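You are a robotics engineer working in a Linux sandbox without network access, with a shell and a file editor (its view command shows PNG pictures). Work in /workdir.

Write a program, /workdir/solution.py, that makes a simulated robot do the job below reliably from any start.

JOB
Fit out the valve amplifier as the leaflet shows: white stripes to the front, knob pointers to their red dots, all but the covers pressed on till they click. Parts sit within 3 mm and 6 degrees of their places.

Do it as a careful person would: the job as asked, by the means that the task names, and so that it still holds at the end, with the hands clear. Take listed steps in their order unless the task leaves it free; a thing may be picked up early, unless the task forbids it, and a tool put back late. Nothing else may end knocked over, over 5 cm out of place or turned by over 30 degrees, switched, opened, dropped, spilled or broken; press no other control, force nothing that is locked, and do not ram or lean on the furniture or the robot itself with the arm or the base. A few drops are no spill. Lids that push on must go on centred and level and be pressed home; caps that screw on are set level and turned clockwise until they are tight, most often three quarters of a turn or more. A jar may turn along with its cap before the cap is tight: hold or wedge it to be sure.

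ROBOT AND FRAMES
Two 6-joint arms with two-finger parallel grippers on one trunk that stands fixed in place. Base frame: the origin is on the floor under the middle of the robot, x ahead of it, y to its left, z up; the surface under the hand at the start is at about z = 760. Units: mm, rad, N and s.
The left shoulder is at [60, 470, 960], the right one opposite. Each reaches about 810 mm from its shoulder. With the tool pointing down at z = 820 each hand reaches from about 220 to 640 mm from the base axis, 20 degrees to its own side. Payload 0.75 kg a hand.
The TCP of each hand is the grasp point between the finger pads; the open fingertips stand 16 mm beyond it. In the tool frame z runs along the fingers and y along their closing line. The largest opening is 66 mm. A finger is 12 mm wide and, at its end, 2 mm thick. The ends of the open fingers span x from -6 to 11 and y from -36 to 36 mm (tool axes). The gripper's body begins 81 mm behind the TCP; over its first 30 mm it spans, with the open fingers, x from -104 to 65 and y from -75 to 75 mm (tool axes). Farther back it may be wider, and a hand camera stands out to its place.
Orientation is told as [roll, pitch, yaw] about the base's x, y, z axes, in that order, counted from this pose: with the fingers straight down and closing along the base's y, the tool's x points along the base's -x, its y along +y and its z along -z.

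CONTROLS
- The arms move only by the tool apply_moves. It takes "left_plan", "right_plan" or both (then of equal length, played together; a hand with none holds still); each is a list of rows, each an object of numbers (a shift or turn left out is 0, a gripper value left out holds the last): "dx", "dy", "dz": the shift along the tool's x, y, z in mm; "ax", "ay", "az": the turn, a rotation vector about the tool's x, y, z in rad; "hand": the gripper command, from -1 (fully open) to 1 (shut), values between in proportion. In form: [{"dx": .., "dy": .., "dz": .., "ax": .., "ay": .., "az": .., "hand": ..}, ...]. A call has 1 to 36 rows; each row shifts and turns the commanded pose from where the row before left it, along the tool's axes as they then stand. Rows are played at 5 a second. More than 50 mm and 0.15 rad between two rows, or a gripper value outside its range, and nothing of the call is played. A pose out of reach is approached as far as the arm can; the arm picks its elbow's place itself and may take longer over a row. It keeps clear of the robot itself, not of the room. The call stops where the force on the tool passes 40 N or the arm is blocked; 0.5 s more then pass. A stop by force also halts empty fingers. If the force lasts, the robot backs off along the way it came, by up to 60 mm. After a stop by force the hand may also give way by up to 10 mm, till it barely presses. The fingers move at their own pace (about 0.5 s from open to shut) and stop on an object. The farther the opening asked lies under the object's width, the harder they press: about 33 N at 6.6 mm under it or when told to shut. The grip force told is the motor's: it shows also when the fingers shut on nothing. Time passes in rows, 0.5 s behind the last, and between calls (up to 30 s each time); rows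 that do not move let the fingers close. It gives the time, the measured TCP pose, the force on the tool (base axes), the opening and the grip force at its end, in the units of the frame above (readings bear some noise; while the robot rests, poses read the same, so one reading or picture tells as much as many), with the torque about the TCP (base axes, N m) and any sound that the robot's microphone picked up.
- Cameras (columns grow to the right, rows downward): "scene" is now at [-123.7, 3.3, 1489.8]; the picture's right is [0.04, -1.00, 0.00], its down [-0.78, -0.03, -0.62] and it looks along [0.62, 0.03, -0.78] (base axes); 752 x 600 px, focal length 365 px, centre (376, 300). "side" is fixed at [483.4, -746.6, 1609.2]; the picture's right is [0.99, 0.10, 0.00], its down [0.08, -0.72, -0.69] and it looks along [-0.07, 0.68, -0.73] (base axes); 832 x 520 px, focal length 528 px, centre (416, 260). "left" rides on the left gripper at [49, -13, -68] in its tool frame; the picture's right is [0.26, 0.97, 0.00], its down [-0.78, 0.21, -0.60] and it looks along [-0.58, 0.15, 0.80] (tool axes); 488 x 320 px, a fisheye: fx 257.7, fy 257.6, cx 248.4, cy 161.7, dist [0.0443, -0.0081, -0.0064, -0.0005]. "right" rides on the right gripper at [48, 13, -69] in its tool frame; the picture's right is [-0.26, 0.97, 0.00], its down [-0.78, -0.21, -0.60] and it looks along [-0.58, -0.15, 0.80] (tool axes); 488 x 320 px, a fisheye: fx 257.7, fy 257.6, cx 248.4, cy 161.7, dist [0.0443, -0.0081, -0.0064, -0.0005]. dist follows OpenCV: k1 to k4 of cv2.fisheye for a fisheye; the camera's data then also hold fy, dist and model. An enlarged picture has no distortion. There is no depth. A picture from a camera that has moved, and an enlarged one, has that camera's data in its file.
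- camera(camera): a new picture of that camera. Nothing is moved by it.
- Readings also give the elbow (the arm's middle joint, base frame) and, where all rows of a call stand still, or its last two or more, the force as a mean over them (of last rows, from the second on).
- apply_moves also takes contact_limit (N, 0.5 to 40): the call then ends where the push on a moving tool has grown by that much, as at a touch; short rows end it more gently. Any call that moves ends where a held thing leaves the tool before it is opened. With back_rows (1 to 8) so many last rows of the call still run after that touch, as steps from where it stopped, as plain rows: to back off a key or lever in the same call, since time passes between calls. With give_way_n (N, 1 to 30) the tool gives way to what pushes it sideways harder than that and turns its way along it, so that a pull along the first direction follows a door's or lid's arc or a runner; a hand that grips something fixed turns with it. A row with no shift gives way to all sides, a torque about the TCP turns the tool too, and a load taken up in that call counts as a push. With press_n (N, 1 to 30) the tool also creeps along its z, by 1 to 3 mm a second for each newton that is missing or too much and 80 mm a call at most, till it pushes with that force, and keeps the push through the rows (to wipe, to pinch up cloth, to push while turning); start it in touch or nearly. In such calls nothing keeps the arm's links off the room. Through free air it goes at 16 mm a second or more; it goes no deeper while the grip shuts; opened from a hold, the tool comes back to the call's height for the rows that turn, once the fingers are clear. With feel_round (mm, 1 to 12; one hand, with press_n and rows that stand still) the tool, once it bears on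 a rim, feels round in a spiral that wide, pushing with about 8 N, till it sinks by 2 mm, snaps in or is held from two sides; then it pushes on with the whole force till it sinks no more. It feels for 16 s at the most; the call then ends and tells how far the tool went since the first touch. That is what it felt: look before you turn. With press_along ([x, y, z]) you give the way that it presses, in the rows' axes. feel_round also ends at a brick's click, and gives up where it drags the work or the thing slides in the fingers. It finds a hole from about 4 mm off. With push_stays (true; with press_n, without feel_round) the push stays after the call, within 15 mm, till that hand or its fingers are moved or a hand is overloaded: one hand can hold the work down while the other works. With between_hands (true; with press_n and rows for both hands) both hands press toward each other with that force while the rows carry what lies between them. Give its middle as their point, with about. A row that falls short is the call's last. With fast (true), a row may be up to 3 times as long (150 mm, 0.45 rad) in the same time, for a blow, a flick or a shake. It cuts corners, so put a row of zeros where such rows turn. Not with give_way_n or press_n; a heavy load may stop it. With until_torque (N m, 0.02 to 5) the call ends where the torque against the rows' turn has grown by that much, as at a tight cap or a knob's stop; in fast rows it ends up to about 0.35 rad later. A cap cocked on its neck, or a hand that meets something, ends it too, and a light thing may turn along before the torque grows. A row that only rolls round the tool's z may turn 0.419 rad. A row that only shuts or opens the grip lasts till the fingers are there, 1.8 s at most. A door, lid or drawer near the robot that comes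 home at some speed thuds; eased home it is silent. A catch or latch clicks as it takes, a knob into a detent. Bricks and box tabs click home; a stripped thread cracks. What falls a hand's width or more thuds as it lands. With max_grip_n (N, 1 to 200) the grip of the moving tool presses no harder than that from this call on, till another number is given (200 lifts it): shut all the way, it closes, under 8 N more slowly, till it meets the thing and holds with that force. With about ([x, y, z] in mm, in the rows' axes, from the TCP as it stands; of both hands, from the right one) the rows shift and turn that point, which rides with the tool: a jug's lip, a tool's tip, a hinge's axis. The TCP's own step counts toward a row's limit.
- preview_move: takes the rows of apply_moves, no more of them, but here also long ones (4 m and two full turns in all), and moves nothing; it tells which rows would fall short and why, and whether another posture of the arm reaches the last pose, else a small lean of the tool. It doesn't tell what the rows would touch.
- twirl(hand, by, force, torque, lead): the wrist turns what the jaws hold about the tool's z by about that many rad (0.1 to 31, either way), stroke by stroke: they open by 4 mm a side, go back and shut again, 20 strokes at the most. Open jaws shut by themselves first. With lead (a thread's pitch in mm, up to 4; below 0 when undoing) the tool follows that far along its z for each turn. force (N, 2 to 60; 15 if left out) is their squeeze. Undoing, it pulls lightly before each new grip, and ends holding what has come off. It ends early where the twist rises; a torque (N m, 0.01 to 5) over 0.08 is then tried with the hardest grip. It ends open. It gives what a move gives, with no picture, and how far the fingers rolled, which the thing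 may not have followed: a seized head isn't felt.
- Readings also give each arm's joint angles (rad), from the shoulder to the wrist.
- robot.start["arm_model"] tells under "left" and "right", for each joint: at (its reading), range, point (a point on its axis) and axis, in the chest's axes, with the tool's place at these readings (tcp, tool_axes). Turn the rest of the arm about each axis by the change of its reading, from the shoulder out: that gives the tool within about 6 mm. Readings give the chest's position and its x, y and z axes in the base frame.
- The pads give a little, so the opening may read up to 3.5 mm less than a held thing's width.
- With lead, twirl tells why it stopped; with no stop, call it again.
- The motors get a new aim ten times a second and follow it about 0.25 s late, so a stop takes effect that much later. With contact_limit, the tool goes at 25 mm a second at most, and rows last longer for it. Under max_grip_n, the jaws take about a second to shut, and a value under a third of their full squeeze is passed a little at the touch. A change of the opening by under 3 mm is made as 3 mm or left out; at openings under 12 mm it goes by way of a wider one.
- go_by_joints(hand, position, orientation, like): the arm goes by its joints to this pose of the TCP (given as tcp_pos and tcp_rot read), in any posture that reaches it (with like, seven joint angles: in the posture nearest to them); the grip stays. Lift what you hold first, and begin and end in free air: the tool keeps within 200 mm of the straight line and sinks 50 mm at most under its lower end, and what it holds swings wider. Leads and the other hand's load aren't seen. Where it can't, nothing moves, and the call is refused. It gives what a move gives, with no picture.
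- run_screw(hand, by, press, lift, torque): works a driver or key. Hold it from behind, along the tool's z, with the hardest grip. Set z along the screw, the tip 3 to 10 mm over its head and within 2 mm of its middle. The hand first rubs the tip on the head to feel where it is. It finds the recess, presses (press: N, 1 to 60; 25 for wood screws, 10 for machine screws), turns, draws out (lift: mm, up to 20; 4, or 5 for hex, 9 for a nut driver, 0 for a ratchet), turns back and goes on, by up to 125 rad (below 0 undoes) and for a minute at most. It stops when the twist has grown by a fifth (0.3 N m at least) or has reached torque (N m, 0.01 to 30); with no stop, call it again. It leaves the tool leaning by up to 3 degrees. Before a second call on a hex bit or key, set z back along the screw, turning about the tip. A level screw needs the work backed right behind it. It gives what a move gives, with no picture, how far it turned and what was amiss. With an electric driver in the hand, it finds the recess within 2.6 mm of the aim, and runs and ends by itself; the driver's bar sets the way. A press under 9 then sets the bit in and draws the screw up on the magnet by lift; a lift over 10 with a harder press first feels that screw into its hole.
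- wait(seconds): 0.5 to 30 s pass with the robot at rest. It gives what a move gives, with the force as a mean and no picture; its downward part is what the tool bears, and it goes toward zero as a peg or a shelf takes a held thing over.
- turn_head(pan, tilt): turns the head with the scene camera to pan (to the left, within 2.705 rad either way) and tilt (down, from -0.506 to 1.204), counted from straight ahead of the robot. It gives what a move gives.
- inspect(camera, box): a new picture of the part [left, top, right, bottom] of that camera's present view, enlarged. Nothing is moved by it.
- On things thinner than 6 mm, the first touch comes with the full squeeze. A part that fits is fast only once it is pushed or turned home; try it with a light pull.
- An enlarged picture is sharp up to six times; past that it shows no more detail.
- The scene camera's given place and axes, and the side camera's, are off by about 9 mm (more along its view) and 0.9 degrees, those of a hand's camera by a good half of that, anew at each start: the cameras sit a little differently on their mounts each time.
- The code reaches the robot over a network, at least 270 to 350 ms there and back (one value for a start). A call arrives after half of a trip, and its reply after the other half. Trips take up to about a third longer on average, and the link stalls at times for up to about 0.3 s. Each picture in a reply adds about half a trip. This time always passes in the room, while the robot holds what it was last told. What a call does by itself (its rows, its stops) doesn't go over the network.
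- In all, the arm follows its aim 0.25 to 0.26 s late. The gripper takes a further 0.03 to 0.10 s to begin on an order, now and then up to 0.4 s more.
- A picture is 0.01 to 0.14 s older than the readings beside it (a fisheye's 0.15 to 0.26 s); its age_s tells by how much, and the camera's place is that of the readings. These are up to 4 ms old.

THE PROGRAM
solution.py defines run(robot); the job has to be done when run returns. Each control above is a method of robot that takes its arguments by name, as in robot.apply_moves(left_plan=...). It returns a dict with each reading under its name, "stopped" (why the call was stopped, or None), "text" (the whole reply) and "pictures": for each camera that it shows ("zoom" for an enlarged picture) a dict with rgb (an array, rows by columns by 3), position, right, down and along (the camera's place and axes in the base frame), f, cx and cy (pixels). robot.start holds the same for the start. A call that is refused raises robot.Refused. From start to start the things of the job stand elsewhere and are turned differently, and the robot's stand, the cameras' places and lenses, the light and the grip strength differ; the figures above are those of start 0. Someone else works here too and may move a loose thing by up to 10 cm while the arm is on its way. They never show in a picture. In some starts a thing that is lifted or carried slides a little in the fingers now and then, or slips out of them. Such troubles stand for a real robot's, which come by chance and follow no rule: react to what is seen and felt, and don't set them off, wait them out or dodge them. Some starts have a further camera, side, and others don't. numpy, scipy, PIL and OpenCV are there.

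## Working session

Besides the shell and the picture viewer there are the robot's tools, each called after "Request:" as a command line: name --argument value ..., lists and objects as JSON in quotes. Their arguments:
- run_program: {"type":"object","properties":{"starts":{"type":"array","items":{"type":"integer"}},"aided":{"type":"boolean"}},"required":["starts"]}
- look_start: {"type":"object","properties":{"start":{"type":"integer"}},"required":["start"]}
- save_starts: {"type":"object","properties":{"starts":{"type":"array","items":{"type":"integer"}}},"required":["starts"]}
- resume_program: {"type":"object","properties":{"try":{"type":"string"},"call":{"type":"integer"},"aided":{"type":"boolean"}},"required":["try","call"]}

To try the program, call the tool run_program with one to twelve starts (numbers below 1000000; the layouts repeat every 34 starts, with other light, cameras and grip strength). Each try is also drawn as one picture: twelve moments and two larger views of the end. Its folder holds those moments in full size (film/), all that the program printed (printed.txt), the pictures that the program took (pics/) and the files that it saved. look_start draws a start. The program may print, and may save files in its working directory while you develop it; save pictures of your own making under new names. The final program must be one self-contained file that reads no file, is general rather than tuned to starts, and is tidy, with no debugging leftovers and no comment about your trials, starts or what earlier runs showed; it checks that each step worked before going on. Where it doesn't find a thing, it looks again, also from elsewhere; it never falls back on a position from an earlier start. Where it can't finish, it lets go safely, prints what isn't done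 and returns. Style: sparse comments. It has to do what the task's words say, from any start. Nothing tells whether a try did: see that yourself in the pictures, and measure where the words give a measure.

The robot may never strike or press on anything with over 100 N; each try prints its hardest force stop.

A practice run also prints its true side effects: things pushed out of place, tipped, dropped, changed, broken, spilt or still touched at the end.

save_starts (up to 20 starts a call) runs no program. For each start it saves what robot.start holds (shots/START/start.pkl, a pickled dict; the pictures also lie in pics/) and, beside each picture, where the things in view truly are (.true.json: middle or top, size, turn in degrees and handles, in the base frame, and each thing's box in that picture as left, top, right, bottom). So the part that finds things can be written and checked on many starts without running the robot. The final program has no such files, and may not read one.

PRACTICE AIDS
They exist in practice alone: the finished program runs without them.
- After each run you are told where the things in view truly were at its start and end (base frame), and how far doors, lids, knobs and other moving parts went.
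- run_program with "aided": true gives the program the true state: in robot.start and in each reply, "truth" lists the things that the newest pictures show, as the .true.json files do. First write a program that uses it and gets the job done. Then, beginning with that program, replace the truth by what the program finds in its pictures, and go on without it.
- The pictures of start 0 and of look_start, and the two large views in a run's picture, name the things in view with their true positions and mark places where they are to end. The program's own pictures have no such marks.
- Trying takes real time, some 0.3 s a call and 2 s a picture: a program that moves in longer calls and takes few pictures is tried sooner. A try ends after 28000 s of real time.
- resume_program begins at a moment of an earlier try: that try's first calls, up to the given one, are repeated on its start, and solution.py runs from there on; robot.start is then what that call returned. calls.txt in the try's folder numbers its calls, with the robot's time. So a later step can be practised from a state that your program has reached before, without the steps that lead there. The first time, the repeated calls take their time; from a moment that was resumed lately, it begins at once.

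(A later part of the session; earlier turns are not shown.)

```bash
cd /workdir && cat src/f_plan.py
```

```text
# ---------------------------------------------------------------- planning

Slot = namedtuple("Slot", "kind pose entry")
Grasps = namedtuple("Grasps", "poses costs")
Plan = namedtuple("Plan", "cost arm grasps meeting")

FACING_FRONT = shift(z=-12) @ turn(2, PI)
STEPS = [[Slot(kind, shift(*p) @ seat, entry) for p in places] for kind, places, seat, entry in (
    (COVER, TRANSFORMERS, shift(), 43),
    (CAPACITOR, SOCKETS[[2, 0]], FACING_FRONT, 12),
    (RECTIFIER, SOCKETS[[1]], FACING_FRONT, 12),
    (POWER, SOCKETS[[6, 5, 4, 3]], FACING_FRONT, 12),
    (DRIVER, SOCKETS[[8, 7]], FACING_FRONT, 12),
    (KNOB, SHAFTS, shift(z=2), 12),
    (SHIELD, SOCKETS[[7, 8]], shift(z=-13), 58))]

BEYOND_WORK_AREA = [block(shift(), (270, 600), (-900, 900), (0, 330)),
                    Solid(shift(263, 670), 0, 220, 68, (100, 150)),
                    block(shift(), (80, 300), (-800, -480), (0, 90))]
# In the robot's own frame, with the distance that it keeps.
ROBOT_BODY = [block(shift(), (-300, 182), (-570, 570), (600, 850))] + [Solid(shift(60, y), 850, 1000, 110) for y in (470, -470)]
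PAD_X = 3.5
PLAY = {"pick": 13, "tight pick": 7, "place": 7, "handover": 13}
STAND_OFF = 55.0
HANDOVER_COST = 5.0
WOBBLE = 0.21

# Where the pads may lie: height on the part, and least and most degrees between the tool and a grasp from the top.
HOLDS = {COVER: ((34, 0, 120), (14, 60, 180)),
         CAPACITOR: ((20, 45, 180), (31, 0, 180), (42, 0, 135), (53, 0, 120)),
         RECTIFIER: ((19, 90, 180), (50, 30, 150), (63, 0, 135), (77, 0, 120)),
         POWER: ((19, 45, 180), (39, 30, 135), (53, 0, 135), (66, 0, 120)),
         DRIVER: ((19, 45, 180), (37, 0, 105), (44, 0, 120)),
         KNOB: ((9, 0, 180),),
         SHIELD: ((13, 60, 180), (28, 30, 180), (42, 0, 150), (56, 0, 120))}


def opening_for(kind, purpose):
    return min(FULL_OPENING, 2 * kind.radius + PLAY[purpose])


@lru_cache
def all_grasps(kind):
    """Tool poses in the part's frame."""
    rows = np.array([(about, side, height, tilt, depth)
                     for about in range(0, 360, 90 if kind is COVER else 15)
                     for side in ((-13, 0, 13) if kind is COVER else (0,))
                     for height, least, most in HOLDS[kind]
                     for tilt in range(-165, 181, 15) if least <= abs(tilt) <= most
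                     for depth in ((6, 11) if 30 < abs(tilt) < 150 or kind is KNOB else (8,))], float)
    about, side, height, tilt, depth = rows.T
    poses = turn(2, np.radians(about)) @ shift(side, 0, height) @ turn(1, PI - np.radians(tilt)) @ shift(-PAD_X, 0, -depth)
    return Grasps(poses, 0.8 * (depth > 10) + abs(side) / 20)


@lru_cache
def odd_grasps(kind):
    """More grasps from the side of x, for a part that lies in a narrow place."""
    lowest, highest = HOLDS[kind][0][0] - 4, HOLDS[kind][-1][0] + 5
    rows = np.random.default_rng(0).uniform([-0.7, lowest, 0.4, 7], [0.7, highest, PI - 0.4, 12], (4000, 4))
    about, height, tilt, depth = rows[(kind is not RECTIFIER) | (abs(rows[:, 1] - 34) > 12)].T
    poses = turn(2, PI + about) @ shift(z=height) @ turn(1, tilt) @ turn(2, PI * np.arange(len(tilt))) @ shift(-PAD_X, 0, -depth)
    return Grasps(poses, 0.5 + (depth - 7) / 5)


@lru_cache
def gripper_cloud(opening, sweep=0):
    fingers, *body, _ = gripper_solids(shift(), opening, sweep)
    points = np.concatenate([fingers.surface(11)] + [solid.surface(17) for solid in body])
    return points, np.clip(-points[:, 2] / 25, 0, 4)


def clearance(arm, q, opening, solids, floor=0, load=np.zeros((0, 3)), limit=12.0):
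    """For each posture, how far the hand, its load and the forearm keep from the solids and the table."""
    links = arm.links(q + arm.offsets)
    tool = arm.base @ links[-1]
    points, margins = gripper_cloud(round(opening))
    points = np.r_[points, load]
    gaps = distance_to(ROBOT_BODY, apply(arm.shoulder @ arm.links(q)[-1], points), limit + 4)
    points = apply(tool, points)
    gaps = np.minimum(gaps, np.minimum(distance_to(solids, points, limit + 4), points[..., 2] - floor))
    gaps -= np.r_[margins, np.zeros(len(load))]
    spine = np.concatenate([apply(tool, np.arange(-200, -140, 25)[:, None] * Z),
                            apply(arm.base @ links[2], np.arange(0, 301, 30)[:, None] * Z)], 1)
    return np.minimum(gaps.min(1), np.minimum(distance_to(solids, spine, limit + 50), spine[..., 2] - floor).min(1) - 50)


def tightness(gap, least):
    return np.where(gap < least, np.inf, (np.maximum(least + 5 - gap, 0) / 2) ** 2)


def awkwardness(q):
    margin = joint_margin(q)
    stretch = np.maximum(1.1 - q[..., 2], 0) / 0.3
    return np.where(margin < 0, np.inf, (np.maximum(0.25 - margin, 0) / 0.2) ** 2 + stretch ** 2)


def way_out(tool):
    """The steepest way up that leaves a part between the open fingers untouched."""
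    across = tool[..., :3, 1]
    return unit(Z - across[..., 2:] * across)


def moved(pose, offset):
    return shift(*np.moveaxis(offset, -1, 0)) @ pose


def access_costs(arm, tools, lift, opening, solids):
    """What it costs to come down to these tool poses."""
    up = way_out(tools)
    low, high = arm.joints_for(tools), arm.joints_for(moved(tools, lift * up))
    costs = np.maximum(awkwardness(low), awkwardness(high))
    costs[(abs(low - high).max(1) > 0.8) | (tools[:, 2, 2] > 0.05) | (up[:, 2] < 0.8)] = np.inf
    for rise in (0, 12):
        open_ = np.flatnonzero(costs < np.inf)
        if len(open_):
            q = arm.joints_for(moved(tools[open_], rise * up[open_]))
            costs[open_] += tightness(clearance(arm, q, opening, solids, limit=7), 0.7) * (0.3 if rise else 0.7)
    return costs


def pick_costs(arm, part, grasps, solids, purpose):
    tools = part.pose @ grasps
    costs = access_costs(arm, tools, 40, opening_for(part.kind, purpose), solids)
    return costs + 1.5 * (1 + tools[:, 2, 2]) + 6 * tools[:, 2, 1] ** 2 + 2.5 * (purpose == "tight pick")


def pick_options(arm, part, solids):
    def usable(poses, costs):
        costs = costs + np.minimum(*(pick_costs(arm, part, poses, solids, purpose) for purpose in ("pick", "tight pick")))
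        return Grasps(poses[costs < np.inf], costs[costs < np.inf])

    poses, costs = all_grasps(part.kind)
    if part.kind is COVER or part.upright:
        return usable(poses, costs)
    upward = turn(2, np.arctan2(part.pose[2, 1], part.pose[2, 0]))
    options = usable(upward @ poses, costs)
    if len(options.costs) < 12:
        poses, costs = odd_grasps(part.kind)
        options = Grasps(*map(np.concatenate, zip(options, usable(upward @ poses, costs))))
    return options


def wedged(part, tray):
    """Whether the part stands with its pins caught on the wall of a ring."""
    offset = norm((part.pose[:3, 3] - apply(tray.pose, TRAY.RINGS))[:, :2]).min()
    return part.kind in PLUGS and part.pose[2, 2] > 0.9 and 7 < offset < 27


def wobble(foot, phases, leans):
    """Motions that lean a standing part about its pins, toward each of these sides."""
    pivot = shift(*foot + 6 * Z)
    return pivot @ turn(2, phases) @ turn(1, WOBBLE * leans) @ turn(2, -phases) @ inverse(pivot)


def wobble_options(arm, part, solids):
    poses, costs = pick_options(arm, part, solids)
    costs = costs + 10 * (1 + poses[:, 2, 2])
    for motion in wobble(part.pose[:3, 3], np.arange(6) * PI / 3, 1) if len(costs) else ():
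        q = arm.joints_for(motion @ part.pose @ poses)
        costs += (awkwardness(q) + tightness(clearance(arm, q, 2 * part.kind.radius, solids, limit=7), 1)) / 3
    best = costs < costs.min(initial=np.inf) + 2
    return Grasps(poses[best], costs[best])


def cheapest(starts):
    """The cost, the arm and the grasp of the best among these options."""
    arm = min(starts, key=lambda each: starts[each].costs.min())
    return starts[arm].costs.min(), arm, starts[arm].poses[starts[arm].costs.argmin()]


def seat_poses(slot):
    count = {COVER: 4, SHIELD: 24}.get(slot.kind, 1)
    return slot.pose @ turn(2, np.arange(count) * 2 * PI / count)


def hidden_by_hand(tools, opening, points, eye):
    """For each tool pose, whether the hand hides each of the points from the eye."""
    rays = points[..., None, :] + unit(eye - points)[..., None, :] * RAY_STEPS[2:29, None]
    local = apply(inverse(tools), rays.reshape(*rays.shape[:-3], -1, 3))
    return (distance_to(gripper_solids(shift(), opening), local, 5.0) < 1).reshape(len(tools), *rays.shape[-3:-1]).any(2)


def hands_cost(kind, first, second):
    """What it costs for the two hands to hold the part at once, for each pair of grasps."""
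    relative = inverse(first)[:, None] @ second
    facing = relative[..., 2, 2]
    width = 2 * kind.radius
    sweep = opening_for(kind, "handover") - width
    points, margins = gripper_cloud(width, sweep)
    solids = gripper_solids(shift(), width, sweep)
    gaps = np.where(facing < 0.3, 12.0, 0)
    for chosen in (points[:, 2] > -10, points[:, 2] <= -10):
        for poses in (relative, inverse(relative)):
            open_ = gaps >= 3
            found = distance_to(solids, apply(poses[open_], points[chosen]), 22.0) - 3 * margins[chosen]
            gaps[open_] = np.minimum(gaps[open_], found.min(1))
    return HANDOVER_COST + tightness(gaps, 3) + 0.7 * (1 + facing)


def shortlist(grasps, count, rng):
    best = np.argsort(grasps.costs + 3 * rng.random(len(grasps.costs)))[:count]
    best = best[grasps.costs[best] < np.inf]
    return Grasps(grasps.poses[best], grasps.costs[best])


def cheapest_chain(layers, links):
    totals, choices = layers[0].costs, []
    for link, layer in zip(links, layers[1:]):
        choices.append((totals[:, None] + link).argmin(0))
        totals = (totals[:, None] + link).min(0) + layer.costs
    chain = [totals.argmin()]
    for choice in choices[::-1]:
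        chain.insert(0, choice[chain[0]])
    return totals.min(), chain


class Planner:
    """Finds the grasps, and the handovers between them, that bring a part to one slot."""

    def __init__(self, arms, slot, solids, eye, rng):
        self.arms, self.slot, self.kind, self.solids, self.eye, self.rng = arms, slot, slot.kind, solids, eye, rng
        count = 5000
        middle = (arms[0].base[1, 3] + arms[1].base[1, 3]) / 2
        self.aloft = shift(*rng.uniform([-70, middle - 130, 170], [70, middle + 130, 310], (count, 3)).T)
        self.aloft[:, :3, :3] = Rotation.from_quat(rng.normal(size=(count, 4))).as_matrix()
        self.aloft = self.aloft @ shift(z=-self.kind.length / 2)
        self.endings = {}

    def other(self, arm):
        return self.arms[arm is self.arms[0]]

    def seat_costs(self, arm, tools):
        kind, slot = self.kind, self.slot
        costs = access_costs(arm, tools, slot.entry + 18, opening_for(kind, "place"), self.solids)
        costs += (2 if kind is COVER else 4) * np.arccos(np.clip(-tools[:, 2, 2], -1, 1)) ** 2
        open_ = costs < np.inf
        if open_.any():
            front = slot.pose[:3, 3] + (kind.radius + 1) * circle(PI + np.array([-0.9, -0.2, 0.2, 0.9])) + 15 * Z
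            costs[open_] += 4 * hidden_by_hand(tools[open_], 2 * kind.radius, front, self.eye).mean(1)
        return costs

    def place_costs(self, arm, grasps):
        """The cost of each grasp for each of the ways that the part may sit."""
        tools = (seat_poses(self.slot) @ grasps[:, None]).reshape(-1, 4, 4)
        _, first, same = np.unique(tools.reshape(-1, 16).round(2) + 0.0, axis=0, return_index=True, return_inverse=True)
        return self.seat_costs(arm, tools[first])[same.ravel()].reshape(len(grasps), -1)

    def ending(self, arm):
        if arm not in self.endings:
            poses, costs = all_grasps(self.kind)
            self.endings[arm] = Grasps(poses, costs + self.place_costs(arm, poses).min(1))
        return self.endings[arm]

    def meeting(self, giver, held, taker, grasp):
        """A pose of the part in the air at which both hands can hold it."""
        hands, costs = [], self.aloft[:, 2, 3] / 100
        for arm, tool in ((giver, held), (taker, grasp)):
            near, far = (arm.joints_for(self.aloft @ tool @ shift(z=-back)) for back in (0, STAND_OFF))
            costs = costs + awkwardness(near) + awkwardness(far) + 0.25 * abs(near[:, 3]) + 0.1 * abs(near[:, 5])
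            costs[abs(near - far).max(1) > 0.6] = np.inf
            hands.append((arm, near, far))
        best = np.argsort(costs)[:60]
        best = best[costs[best] < np.inf]
        for arm, near, far in hands:
            for q in (near, far):
                if len(best):
                    best = best[clearance(arm, q[best], FULL_OPENING, self.solids, limit=26) > 25]
        for i in best:
            if clearance(taker, hands[1][1][[i]], FULL_OPENING, arm_solids(giver, hands[0][1][i]), limit=31)[0] > 30:
                return self.aloft[i]
        return None

    def direct(self, arm, start):
        costs = start.costs + self.place_costs(arm, start.poses).min(1)
        return Plan(costs.min(), arm, [start.poses[costs.argmin()]], None)

    def relay(self, arm, start, handovers):
        hands = [arm, self.other(arm)] * 2
        size = 80 if handovers == 1 else 25
        layers = [shortlist(start, size, self.rng),
                  *(shortlist(all_grasps(self.kind), 150, self.rng) for _ in range(handovers - 1)),
                  shortlist(self.ending(hands[handovers]), size if len(start.costs) > 1 or handovers > 1 else 2000, self.rng)]
        if len(layers[-1].costs):
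            links = [hands_cost(self.kind, a.poses, b.poses) for a, b in zip(layers, layers[1:])]
            for _ in range(40):
                cost, chain = cheapest_chain(layers, links)
                if cost == np.inf:
                    break
                grasps = [layer.poses[i] for layer, i in zip(layers, chain)]
                for k in reversed(range(handovers)):
                    meeting = self.meeting(hands[k], grasps[k], hands[k + 1], grasps[k + 1])
                    if meeting is None:
                        links[k][chain[k], chain[k + 1]] = np.inf
                        break
                else:
                    return Plan(cost, arm, grasps, meeting)
        return Plan(np.inf, arm, [], None)

    def plan(self, starts, keyed):
        """starts holds, for each arm, the grasps that it may begin with."""
        starts = {arm: start for arm, start in starts.items() if len(start.costs)}
        best = Plan(np.inf, None, [], None)
        for handovers in range(0 if keyed else 1, 4):
            for arm, start in starts.items():
                if best.cost > start.costs.min() + handovers * (HANDOVER_COST + 1):
                    plan = self.relay(arm, start, handovers) if handovers else self.direct(arm, start)
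                    best = plan if plan.cost < best.cost else best
        return best if best.cost < np.inf else None

    def showing(self, arm, held):
        """A posture in which the scene camera sees the side of the held part where its mark should be."""
        height, normal = (self.kind.length + 1, Z) if self.kind is KNOB else (19, X)
        spots = apply(self.aloft, height * Z + (9 if self.kind is KNOB else 16) * circle(np.array([-0.5, -0.2, 0, 0.2, 0.5])))
        facing = (unit(self.eye - spots[:, 2]) * (self.aloft[:, :3, :3] @ normal)).sum(1)
        q = arm.joints_for(self.aloft @ held)
        costs = awkwardness(q) + 0.5 * abs(q - arm.q).max(1) + np.where(facing > 0.6, -4 * facing, np.inf)
        best = np.argsort(costs)[:120]
        costs = costs[best] + 6 * hidden_by_hand(self.aloft[best] @ held, 2 * self.kind.radius, spots[best], self.eye).mean(1)
        costs[clearance(arm, q[best], FULL_OPENING, self.solids, limit=36) < 35] = np.inf
        return q[best[costs.argmin()]] if costs.min() < np.inf else None


def resting_place(arm, mats, solids, keep_free):
    """Where the held part may be put down: an empty ring of the tray or else a free spot on a mat."""
    kind, held, options = arm.part.kind, inverse(arm.hold), []
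    yaws = turn(2, np.arange(24) * PI / 12)
    spots = np.concatenate([apply(mat.pose, plane_grid(MAT_Z * Z, (96, 72), 24)).reshape(-1, 3) for mat in mats])
    if kind in PLUGS:
        options.append((apply(mats[0].pose, TRAY.RINGS), shift(z=1), 11, 0))
    else:
        options.append((spots, shift(), 0, 0))
    roll = turn(2, -np.arctan2(held[1, 2], held[0, 2]))
    options.append((spots, shift(-kind.length / 2, 0, kind.radius) @ turn(1, PI / 2) @ roll, 0, 30))
    body = np.concatenate([solid.surface(12) for solid in kind.solids(shift())])
    best = np.inf, None
    for places, rest, entry, penalty in options:
        poses = (shift(*places.T)[:, None] @ yaws @ rest).reshape(-1, 4, 4)
        points = apply(poses, body[apply(rest, body)[:, 2] > (28 if entry else 12)])
        room = distance_to([solid for solid in solids if solid.half[2] > MAT_Z / 2], points, 25.0).min(1)
        costs = penalty + (25 - room) / 5 * (not entry) + norm(poses[:, :2, 3] - arm.pose[:2, 3]) / 200 + poses[:, 0, 0]
        costs[(room < 4) | (distance_to(keep_free, apply(poses, body), 5.0).min(1) < 4)] = np.inf
        chosen = np.argsort(costs)[:400]
        costs = costs[chosen] + access_costs(arm, poses[chosen] @ held, 40, opening_for(kind, "pick"), solids)
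        if costs.min() < best[0]:
            best = costs.min(), Slot(kind, poses[chosen[costs.argmin()]], entry)
    return best[1]


def joint_line(arm, a, b, stride=32.0):
    poses = arm.pose_at(np.linspace(a, b, 9))
    length = norm(np.diff(poses[:, :3, 3], axis=0)).sum()
    swing = sum(norm(nudge_of(step)[3:]) for step in inverse(poses[:-1]) @ poses[1:])
    return np.linspace(a, b, int(max(length / stride, swing / 12.5, abs(b - a).max() / 0.13)) + 2)[1:]


def route(arm, goal, opening, solids, load):
    """Joint angles that lead up, across and down to the goal, as low as is safe; None if there is no such way."""
    def gaps(q):
        return clearance(arm, q, opening, solids, load=load, limit=17)

    def column(q):
        path = arm.joints_for(shift(z=np.arange(0, 281, 20)) @ arm.pose_at(q))
        path[0] = q
        free = gaps(path)
        sound = (joint_margin(path) > -0.1) & (free > min(free[0] - 1.5, 6))
        sound[1:] &= abs(np.diff(path, axis=0)).max(1) < 0.4
        top = np.argmin(np.r_[True, sound[1:], False])
        return path, np.flatnonzero(free[:top] > min(16, free[:top].max() - 1))

    (rise, exits), (fall, entries) = column(arm.q), column(goal)
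    pairs = sorted(((i, j) for i in exits.tolist() for j in entries.tolist()), key=lambda pair: sum(pair) + max(pair))
    raised = np.array([(arm.q[0] + goal[0]) / 2, -0.35, 1.45, *(arm.q[3:] + goal[3:]) / 2])
    for vias in ([], [raised], [np.r_[arm.q[0], raised[1:3], arm.q[3:]], np.r_[goal[0], raised[1:3], goal[3:]]]):
        for i, j in pairs:
            corners = [rise[i], *vias, fall[j]]
            across = np.concatenate([joint_line(arm, a, b) for a, b in zip(corners, corners[1:])])
            free = gaps(np.r_[rise[[i]], (np.r_[rise[[i]], across[:-1]] + across) / 2, across])
            if free.min() > min(16, free[0] - 1, free[-1] - 1):
                return np.concatenate([rise[1:i + 1], rise[[i] * (i > 0)], across, fall[[j] * (j > 0)], fall[:j][::-1]])
    return None
```

```bash
cd /workdir && cat src/h_job.py
```

```text
# ---------------------------------------------------------------- keeping track of the parts

WORK_AREA = plane_grid(10 * X, (240, 560), CELL)
ANY_PART = [block(shift(), (-200, 250), (-550, 550), (0, 115))]
PAD = shift(PAD_X, 0, 8)
FINGERTIPS = np.array([PAD_X, 0, 16])


class Watcher(Rig):
    searches = 0

    def missing(self):
        kinds = [slot.kind for step in STEPS for slot in step]
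        for part in self.loose + self.fitted + [arm.part for arm in self.arms if arm.part]:
            kinds.remove(part.kind)
        return kinds

    def overview(self):
        self.park(*self.arms)
        return [self.look(None, np.array([10, y, 30.0]), 380) for y in (310, -290)]

    def still_there(self, part, views):
        fit = fit_edges(part.kind, part.pose, views, self.things(part), shift(*part.centre), (3, 3, 0.3, 1, 1, 4))
        self.note_still(part, fit)  #dbg
        if fit.count < 50:
            return True
        if fit.share > 0.25 and not part.upright and norm((fit.pose - part.pose)[:3, 3]) > 3:
            part.pose = fit.pose
        return fit.share > 0.22 and norm((fit.pose - part.pose)[:3, 3]) < 5

    def survey(self, needed):
        """Checks that the loose parts lie where they did, and searches for those that don't."""
        views, known = self.overview(), len(self.loose)
        self.loose = [part for part in self.loose if self.still_there(part, views)]
        if len(self.loose) == known and needed not in self.missing():
            return
        for _ in range(3 if self.searches == 0 else 1):
            self.search(list(views))
            if not self.missing():
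                break

    def search(self, views):
        self.searches += 1
        for arm in self.arms:
            ground = plane_grid(np.array([0, 290 * arm.side, 30]), (140, 140), 35).reshape(-1, 3)
            views += self.look_around(arm, ground, 260, 8, self.things(), ANY_PART)
            self.travel(arm, PARK, ANY_PART)
        self.mats = [Part(kind, find_mat(kind, side, views, self.things(*self.mats)).pose) for kind, side in ((TRAY, 1), (MAT, -1))]
        self.loose += find_parts(views, self.missing(), self.things(), WORK_AREA)
        self.note_survey(views)  #dbg

    def track_tray(self, arm, spot):
        """Follows the tray and what lies on it after it may have swung about this spot; tells how far the spot is lifted."""
        tray = self.mats[0]
        views = [self.look(arm), self.look(None, tray.centre, 330)]
        fits = [fit_edges(TRAY, shift(*spot) @ turn(2, yaw) @ shift(*-spot) @ tray.pose, views, self.things(tray), shift(*spot),
                          (3, 3, 4, 2, 2, 2)) for yaw in (0, 0.06, -0.06, 0.12, -0.12)]
        fit = max(fits, key=lambda each: each.share)
        lift = apply(fit.pose @ inverse(tray.pose), spot)[2] - spot[2]
        self.say("tray", fit.share, fit.count, nudge_of(inverse(tray.pose) @ fit.pose), lift, arm.force)  #dbg
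        if fit.share < 0.25:
            return 0.0
        motion = shift(*fit.pose[:2, 3]) @ turn(2, np.arctan2(fit.pose[1, 0], fit.pose[0, 0])) @ inverse(tray.pose)
        for each in [part for part in self.loose if tray.solids()[0].distance(part.centre * [1, 1, 0] + Z) < 0] + [tray]:
            each.pose = motion @ each.pose
        return lift

    def study(self, part):
        """Looks at a lying part from nearby, to tell its ends apart and to find its mark."""
        arm, solids = self.arms[int(part.centre[1] < 0)], self.things(part)
        views = [self.look(None, part.centre, 200)]
        views[0].slack = 2.0
        axis = apply(part.pose, np.linspace(0, part.kind.length, 5)[:, None] * Z)
        views += self.look_around(arm, axis, 160, 4, solids, zoom=(part.centre, part.kind.length + 70))
        sighting = polish(part.kind, part.pose, views, solids)
        self.note_fit(part, sighting.fit, views)  #dbg
        if sighting.fit.share < 0.25:
            self.loose.remove(part)
            raise Setback("the part is no longer there")
        part.forget_mark()
        adopt_fit(part, sighting.fit, solids)
        self.say("study", sighting.score, part.keyed, part.closed_end)  #dbg

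    def measure(self, part, cameras, axes, spread):
        """Fits the part to new pictures; cameras maps each arm (None: the scene) to how far it may be off.

        Tells whether its mark was seen, or None if the part wasn't.
        """
        views = []
        for arm, slack in cameras.items():
            views.append(self.look(arm, part.centre, 0.6 * part.kind.length + 60 if arm else 200))
            views[-1].slack = slack
        solids, fits = self.things(part), []
        for wider in (1, 2.5, 4):
            if not fits or fits[-1].share < 0.36:
                fits.append(fit_edges(part.kind, part.pose, views, solids, axes, wider * np.array(spread)))
        fit = fits[np.argmax([each.share - 0.03 * i for i, each in enumerate(fits)])]
        self.note_fit(part, fit, views)  #dbg
        return adopt_fit(part, fit, solids) if fit.share > 0.27 else None

    def holding(self, arm, kind):
        return abs(arm.width + 1.5 - 2 * kind.radius) < 3.5 or kind is RECTIFIER and 26 < arm.width < 36

    def check_hold(self, arm, trust_scene=False):
        """Measures how the part lies in the hand; tells whether its mark was seen."""
        part = arm.part
        if not self.holding(arm, part.kind):
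            raise Setback("the part slipped out")
        part.pose = arm.pose @ arm.hold
        cameras = {arm: 0.8, None: 0.2} if trust_scene else {arm: 0.3, None: 1.5}
        marked = self.measure(part, cameras, arm.pose @ PAD, (2, 1.2, 2, 1.5, 5, 1.5))
        if marked is None:
            raise Setback("the part is not where the hand took it")
        arm.hold = inverse(arm.pose) @ part.pose
        return marked


# ---------------------------------------------------------------- handling the parts

def axis_change(kind, before, after):
    """The least motion that takes a part from one pose to another, ignoring a round part's spin."""
    if kind is COVER:
        return after @ inverse(before)
    swing = Rotation.from_rotvec(np.cross(before[:3, 2], after[:3, 2])).as_matrix()
    return frame(swing, after[:3, 3] - swing @ before[:3, 3])


def centred(kind, hold):
    """The pose that a part takes in the tool's frame as the fingers shut on it."""
    pivot = apply(hold, apply(inverse(hold), PAD[:3, 3]) * Z)
    if kind is COVER:
        face = hold[:3, abs(hold[1, :3]).argmax()]
        swing = np.cross(face * np.sign(face[1]), Y)
    else:
        swing = np.cross(hold[:3, 2], unit(hold[:3, 2] * [1, 0, 1]))
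    return shift(*pivot * [1, 0, 1]) @ nudge(np.r_[0, 0, 0, 100 * swing]) @ shift(*-pivot) @ hold


def top_of(part):
    return max(solid.surface(6)[:, 2].max() for solid in part.solids())


class Handler(Watcher):
    def grasp(self, arm, part, grasp):
        """Comes down on a part that stands or lies free, and shuts the fingers on it."""
        solids = self.obstacles(part)
        purpose = min(("pick", "tight pick"), key=lambda each: pick_costs(arm, part, grasp[None], solids, each)[0])
        tool, before = part.pose @ grasp, part.pose
        up, over = way_out(tool), top_of(part) - tool[2, 3]
        self.park(self.other(arm))
        self.grip(arm, opening_for(part.kind, purpose))
        self.travel(arm, arm.joints_for(moved(tool, up * max(35, over + 28))))
        spread = (3, 3, 1, 1, 1, 5) if part.upright else (3, 3, 1, 3, 3, 6)
        if self.measure(part, {arm: 0.1, None: 2.0}, shift(*part.centre), spread) is None:
            self.loose = [each for each in self.loose if each is not part]
            raise Setback("the part is no longer there")
        planned, tool = tool, axis_change(part.kind, before, part.pose) @ tool
        if norm((tool - planned)[:3, 3]) > 6:
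            raise Setback("the part has moved")
        self.glide(arm, moved(tool, up * max(12, over + 19)))
        untouched = self.glide(arm, tool, 6, free=False, contact_limit=18) and arm.force[2] < 8
        self.say("pick", purpose, nudge_of(inverse(tool) @ arm.pose), arm.force)  #dbg
        if untouched:
            self.settle(arm, tool, within=1.3)
        if norm((arm.pose - tool)[:3, 3]) < 6:
            self.grip(arm, 0)
        self.say("width", arm.width)  #dbg
        if not self.holding(arm, part.kind):
            part.failures += 1
            self.grip(arm, opening_for(part.kind, purpose))
            self.glide(arm, moved(arm.pose, 45 * up))
            raise Setback("the grasp failed")
        self.loose, self.fitted = ([each for each in parts if each is not part] for parts in (self.loose, self.fitted))
        arm.part, arm.hold = part, centred(part.kind, inverse(arm.pose) @ part.pose)

    def work_loose(self, arm):
        """Wobbles a wedged part under a light pull, until it rises without the tray."""
        start, foot = arm.pose, arm.part.pose[:3, 3]
        steps = np.arange(1, 36)
        leans = np.minimum(np.minimum(steps, 35 - steps) / 3, 1)
        for count in range(1, 17):
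            raised = shift(z=min(1 + 3 * count, 15))
            self.follow(arm, arm.joints_for(raised @ wobble(foot, (-1) ** count * steps * PI / 6, leans) @ start), free=False)
            trial = count >= 5 and count % 2
            if trial:
                self.glide(arm, shift(z=25) @ start, 3, free=False)
            self.say("wobble", count, (arm.pose - start)[:3, 3], arm.width)  #dbg
            if self.track_tray(arm, foot) < 3 and trial and arm.force[2] > -7.5 or not self.holding(arm, arm.part.kind):
                return
        self.glide(arm, shift(z=8) @ start, 3, free=False)
        self.release(arm, self.loose)
        raise Setback("the part is stuck in the tray")

    def pick(self, arm, part, grasp):
        self.grasp(arm, part, grasp)
        if wedged(part, self.mats[0]):
            self.work_loose(arm)
        self.glide(arm, moved(arm.pose, 30 * way_out(arm.pose)), 6)
        self.check_hold(arm)

    def release(self, arm, among):
        part = arm.part
        arm.part, part.pose = None, arm.pose @ arm.hold
        among.append(part)
        self.grip(arm, opening_for(part.kind, "place"))
        self.glide(arm, moved(arm.pose, max(30, top_of(part) - arm.pose[2, 3] + 28) * way_out(arm.pose)))

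    def hand_over(self, giver, grasp, meeting):
        part, taker = giver.part, self.other(giver)
        opening = opening_for(part.kind, "handover")
        self.park(taker)
        self.travel(giver, giver.joints_for(meeting @ inverse(giver.hold)))
        self.grip(taker, opening)
        self.travel(taker, taker.joints_for(meeting @ grasp @ shift(z=-STAND_OFF)))
        part.pose = giver.pose @ giver.hold
        if not self.holding(giver, part.kind):
            raise Setback("the part slipped out")
        if self.measure(part, {taker: 0.1, giver: 1.5, None: 1.5}, giver.pose @ PAD, (2, 2, 2, 2, 5, 2)) is None:
            raise Setback("the part is not where the hand took it")
        giver.hold = inverse(giver.pose) @ part.pose
        tool = axis_change(part.kind, meeting, part.pose) @ meeting @ grasp
        self.glide(taker, tool @ shift(z=-28))
        self.glide(taker, tool, 6, free=False, contact_limit=22)
        self.say("meet", nudge_of(inverse(tool) @ taker.pose))  #dbg
        if norm((taker.pose - tool)[:3, 3]) < 7:
            self.settle(taker, tool, within=1.3, weights=1, tries=2)
            self.grip(taker, 0)
        self.say("widths", giver.width, taker.width)  #dbg
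        keeper, leaver = (taker, giver) if self.holding(taker, part.kind) else (giver, taker)
        hold = centred(part.kind, inverse(keeper.pose) @ giver.pose @ giver.hold)
        keeper.part, keeper.hold, leaver.part = part, hold, None
        self.grip(leaver, opening)
        self.glide(leaver, leaver.pose @ shift(z=-STAND_OFF))
        self.park(leaver)
        self.check_hold(keeper)

    def lower(self, arm, slot):
        """Lowers the held part into a slot, feeling for the way in; tells whether its mark was seen last."""
        def tool(height):
            return shift(*offset[:2], height) @ slot.pose @ inverse(arm.hold)

        offsets = np.r_[np.zeros((2, 3)), 1.5 * circle(np.arange(6) * PI / 3), 3 * circle(np.arange(8) * PI / 4)]
        offset = offsets[0]
        self.park(self.other(arm))
        self.travel(arm, arm.joints_for(tool(slot.entry + 16)))
        self.clicked = False
        for attempt, offset in enumerate(offsets):
            if attempt in (0, 1, 2, 8):
                marked = self.check_hold(arm, trust_scene=abs(slot.pose[1, 3]) < 135)
                change = nudge_of(inverse(arm.pose) @ tool(slot.entry + 16))
                if norm(change[:3]) > 15 or norm(change[3:]) > 20 or joint_margin(arm.joints_for(tool(0))) < -0.05:
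                    raise Setback("the part sits in the hand otherwise than planned")
            self.glide(arm, tool(slot.entry + 6), 5)
            self.settle(arm, tool(slot.entry + 3), arm.hold[:3, 3], within=0.7, weights=(1, 1, 0.3), tries=4)
            if not slot.entry:
                break
            self.glide(arm, tool(slot.entry - 4.5), 2.5, free=False)
            self.say("probe", attempt, nudge_of(inverse(shift(z=slot.entry) @ slot.pose) @ arm.pose @ arm.hold), arm.force)  #dbg
            if (arm.pose @ arm.hold - slot.pose)[2, 3] < slot.entry - 2.7:
                break
            self.glide(arm, tool(slot.entry + 14), 5)
        else:
            raise Setback("it would not go in")
        self.glide(arm, tool(1 if slot.entry else 0), 4, free=False, contact_limit=20)
        self.say("down", nudge_of(inverse(slot.pose) @ arm.pose @ arm.hold), arm.force)  #dbg
        return marked

    def press(self, arm, point, forces=(8, 16, 23, 29, 35, 41, 46, 51)):
        """Pushes this point of the tool straight down with growing force until something clicks."""
        start, trim = arm.pose, 0
        for force in forces:
            q = arm.joints_for(shift(z=arm.pose[2, 3] - start[2, 3]) @ start)
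            trim = trim + 0.6 * (q - arm.q)
            load = arm.load_from(q, point, force * Z)
            arm.heading = np.clip(-load / 0.3, -1, 1)
            done = self.play(arm, arm.rows(np.linspace(arm.aim, q + trim - arm.lag(q, load), 4)[1:]))
            self.note_press(arm, force, start)  #dbg
            if self.clicked or not done or norm(arm.force) > 35 or norm((arm.pose - start)[:3, 3] * [1, 1, 0.6]) > 4:
                break
        arm.heading = np.zeros(6)
        self.play(arm, arm.rows(np.linspace(arm.aim, arm.q - arm.lag(arm.q), 4)[1:]))

    def push_home(self, part):
        """Presses on the top of a part that stands in its place."""
        opening = 22 if part.kind is SHIELD else 13
        tilts = np.repeat([0, 0.12, -0.12, 0.25, -0.25], 24)
        tools = (shift(*part.pose[:2, 3], top_of(part)) @ turn(2, np.arange(120) * PI / 12) @ turn(1, PI + tilts)
                 @ shift(*-FINGERTIPS))
        costs = np.array([access_costs(arm, tools, 25, opening, self.obstacles(part)) + 20 * abs(tilts)
                          + norm(arm.base[:2, 3] - part.centre[:2]) / 200 for arm in self.arms])
        if costs.min() == np.inf:
            raise Setback("its top is out of reach")
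        arm, tool = self.arms[costs.min(1).argmin()], tools[costs.min(0).argmin()]
        self.grip(arm, opening)
        self.travel(arm, arm.joints_for(moved(tool, 25 * Z)))
        self.settle(arm, moved(tool, 5 * Z), FINGERTIPS, weights=(1, 1, 0.3))
        self.glide(arm, tool, 2.5, free=False)
        self.press(arm, FINGERTIPS)
        self.glide(arm, moved(tool, 30 * Z))

    def twist(self, part, slot):
        """Turns a part that stands in its place until its mark points the right way."""
        angle = np.clip(-yaw_error(part, slot), -1.7, 1.7)
        solids, choices = self.obstacles(part), []
        for arm in self.arms:
            poses, costs = pick_options(arm, part, solids)
            costs = costs + 10 * (1 + poses[:, 2, 2])
            for share in (0.25, 0.5, 0.75, 1):
                turned = turn(2, share * angle) @ poses
                costs += pick_costs(arm, part, turned, solids, "place") / 4
                costs[abs(arm.joints_for(part.pose @ turned) - arm.joints_for(part.pose @ poses)).max(1) > 2.5] = np.inf
            choices += [(cost, arm, pose) for cost, pose in zip(costs, poses) if cost < np.inf]
        if not choices:
            raise Setback("there is no room to turn it")
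        _, arm, grasp = min(choices, key=lambda choice: choice[0])
        self.grasp(arm, part, grasp)
        turns = turn(2, np.linspace(0, angle, int(abs(angle) / 0.06) + 3)[1:])
        self.follow(arm, arm.joints_for(arm.pose @ arm.hold @ turns @ inverse(arm.hold)), free=False)
        self.release(arm, self.fitted)

    def set_aside(self, arm, keep_free=()):
        slot = resting_place(arm, self.mats, self.obstacles(), keep_free)
        if slot is None:
            raise Setback("there is no room to put the part down")
        self.say("ASIDE", arm.part.kind.name, slot.pose[:3, 3], slot.entry)  #dbg
        self.lower(arm, slot)
        self.release(arm, self.loose)


def yaw_error(part, slot):
    turned = inverse(slot.pose) @ part.pose
    return 0.0 if part.kind in (COVER, SHIELD) else np.arctan2(turned[1, 0], turned[0, 0])


# ---------------------------------------------------------------- the job

ATTEMPTS = 12


class Job(Handler):
    def planner(self, slot):
        return Planner(self.arms, slot, self.obstacles(), self.scene.pose[:3, 3], self.rng)

    def holder(self):
        return next((arm for arm in self.arms if arm.part), None)

    def options(self, part, *without):
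        find = wobble_options if wedged(part, self.mats[0]) else pick_options
        return {arm: start for arm in self.arms if len((start := find(arm, part, self.obstacles(part, *without))).costs)}

    def choose(self, slot, last_slot):
        """The loose part that suits this slot best, as against the step's last slot."""
        planners = [self.planner(slot), self.planner(last_slot)]

        def rank(part):
            starts = self.options(part)
            here, there = (min((min(planner.direct(arm, start).cost, start.costs.min() + 8) for arm, start in starts.items()),
                               default=500) for planner in planners)
            return here - 0.8 * there + 3 * part.failures

        parts = [part for part in self.loose if part.kind is slot.kind]
        if not parts:
            raise Setback("the part was not found")
        return min(parts, key=rank)

    def make_room(self, part):
        """Moves away a neighbour that keeps the fingers from the part."""
        near = [each for each in self.loose if each is not part and norm(each.centre - part.centre) < 110]
        free = {each: starts for each in near if (starts := self.options(each))}
        for count in (1, 2, 3):
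            choices = []
            for group in combinations(near, count):
                if free.keys() & group and (starts := self.options(part, *group)):
                    cost, _, grasp = cheapest(starts)
                    cost += 6 / sum(len(start.costs) for start in starts.values())
                    cost += sum(3 * each.failures + 4 * (not each.upright) + 6 * wedged(each, self.mats[0]) for each in group)
                    choices += [(cost + cheapest(free[each])[0], each, grasp) for each in group if each in free]
            if choices:
                _, blocker, grasp = min(choices, key=lambda choice: choice[0])
                tool = part.pose @ grasp
                needed = [s for rise in (0, 15) for s in gripper_solids(moved(tool, rise * way_out(tool)), 2 * part.kind.radius, 13)]
                _, arm, grasp = cheapest(free[blocker])
                self.say("BLOCKER", count, blocker.kind.name, blocker.centre)  #dbg
                blocker.failures += 1
                self.pick(arm, blocker, grasp)
                self.set_aside(arm, needed)
                return
        raise Setback("the fingers cannot get at the part")

    def fetch(self, slot, last_slot):
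        """Picks up a part for the slot, after clearing the way to it."""
        for _ in range(5):
            self.survey(slot.kind)
            part = self.choose(slot, last_slot)
            if not part.upright:
                self.study(part)
            starts = self.options(part)
            if plan := self.planner(slot).plan(starts, part.keyed):
                self.note_plan(part, plan)  #dbg
                self.pick(plan.arm, part, plan.grasps[0])
                return
            if starts:
                _, arm, grasp = cheapest(starts)
                self.pick(arm, part, grasp)
                self.set_aside(arm)
            else:
                self.make_room(part)
        raise Setback("the fingers cannot get at the part")

    def deliver(self, slot):
        """Brings the held part into the slot, from hand to hand where it has to be held another way."""
        planner, part = self.planner(slot), self.holder().part
        for _ in range(6):
            arm = self.holder()
            for _ in range(3):
                if not part.keyed and (q := planner.showing(arm, inverse(arm.hold))) is not None:
                    self.travel(arm, q)
                    self.check_hold(arm)
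            held = inverse(arm.hold)[None]
            plan = planner.plan({arm: Grasps(held, np.zeros(1))}, part.keyed)
            if plan is None:
                break
            self.note_plan(part, plan)  #dbg
            if plan.meeting is not None:
                self.hand_over(arm, plan.grasps[1], plan.meeting)
                continue
            marked = self.lower(arm, slot._replace(pose=seat_poses(slot)[planner.place_costs(arm, held).argmin()]))
            if part.kind is COVER or not marked:
                self.press(arm, arm.hold[:3, 3], (4,))
            elif not self.clicked:
                self.press(arm, arm.hold[:3, 3])
            self.release(arm, self.fitted)
            return part
        raise Setback("no way to its place was found")

    def finish(self, part, slot):
        """Looks at the part in its place, and turns and presses it until it sits right."""
        for _ in range(6):
            self.park(*self.arms)
            part.pose = slot.pose @ turn(2, yaw_error(part, slot))
            marked = self.measure(part, {None: 0.1}, slot.pose, (0.4, 0.4, 2, 0.5, 0.5, 1))
            offset = (part.pose - slot.pose)[:3, 3]
            self.say("CHECK", part.kind.name, marked, self.clicked, offset, np.degrees(yaw_error(part, slot)))  #dbg
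            if marked is None or norm(offset[:2]) > 3:
                self.fitted.remove(part)
                raise Setback("the part is not in its place")
            if not marked or abs(yaw_error(part, slot)) > np.radians(3.5):
                self.twist(part, slot)
            elif offset[2] > 2 or not (self.clicked or part.kind is COVER):
                self.push_home(part)
            else:
                return
        raise Setback("the part does not sit right")

    def recover(self, let_go):
        for arm in self.arms:
            if arm.part and not self.holding(arm, arm.part.kind):
                arm.part = None
        if let_go and self.holder():
            with suppress(Setback):
                self.set_aside(self.holder())

    def fit(self, slot, last_slot):
        part = None
        for attempt in range(1, ATTEMPTS + 1):
            try:
                if part not in self.fitted:
                    if self.holder() and self.holder().part.kind is not slot.kind:
                        self.set_aside(self.holder())
                    if not self.holder():
                        self.fetch(slot, last_slot)
                    part = self.deliver(slot)
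                return self.finish(part, slot)
            except (Setback, self.robot.Refused):
                self.say("SETBACK", slot.kind.name, sys.exc_info()[1])  #dbg
                self.recover(let_go=attempt % 3 == 0)
                if attempt == ATTEMPTS:
                    raise
```

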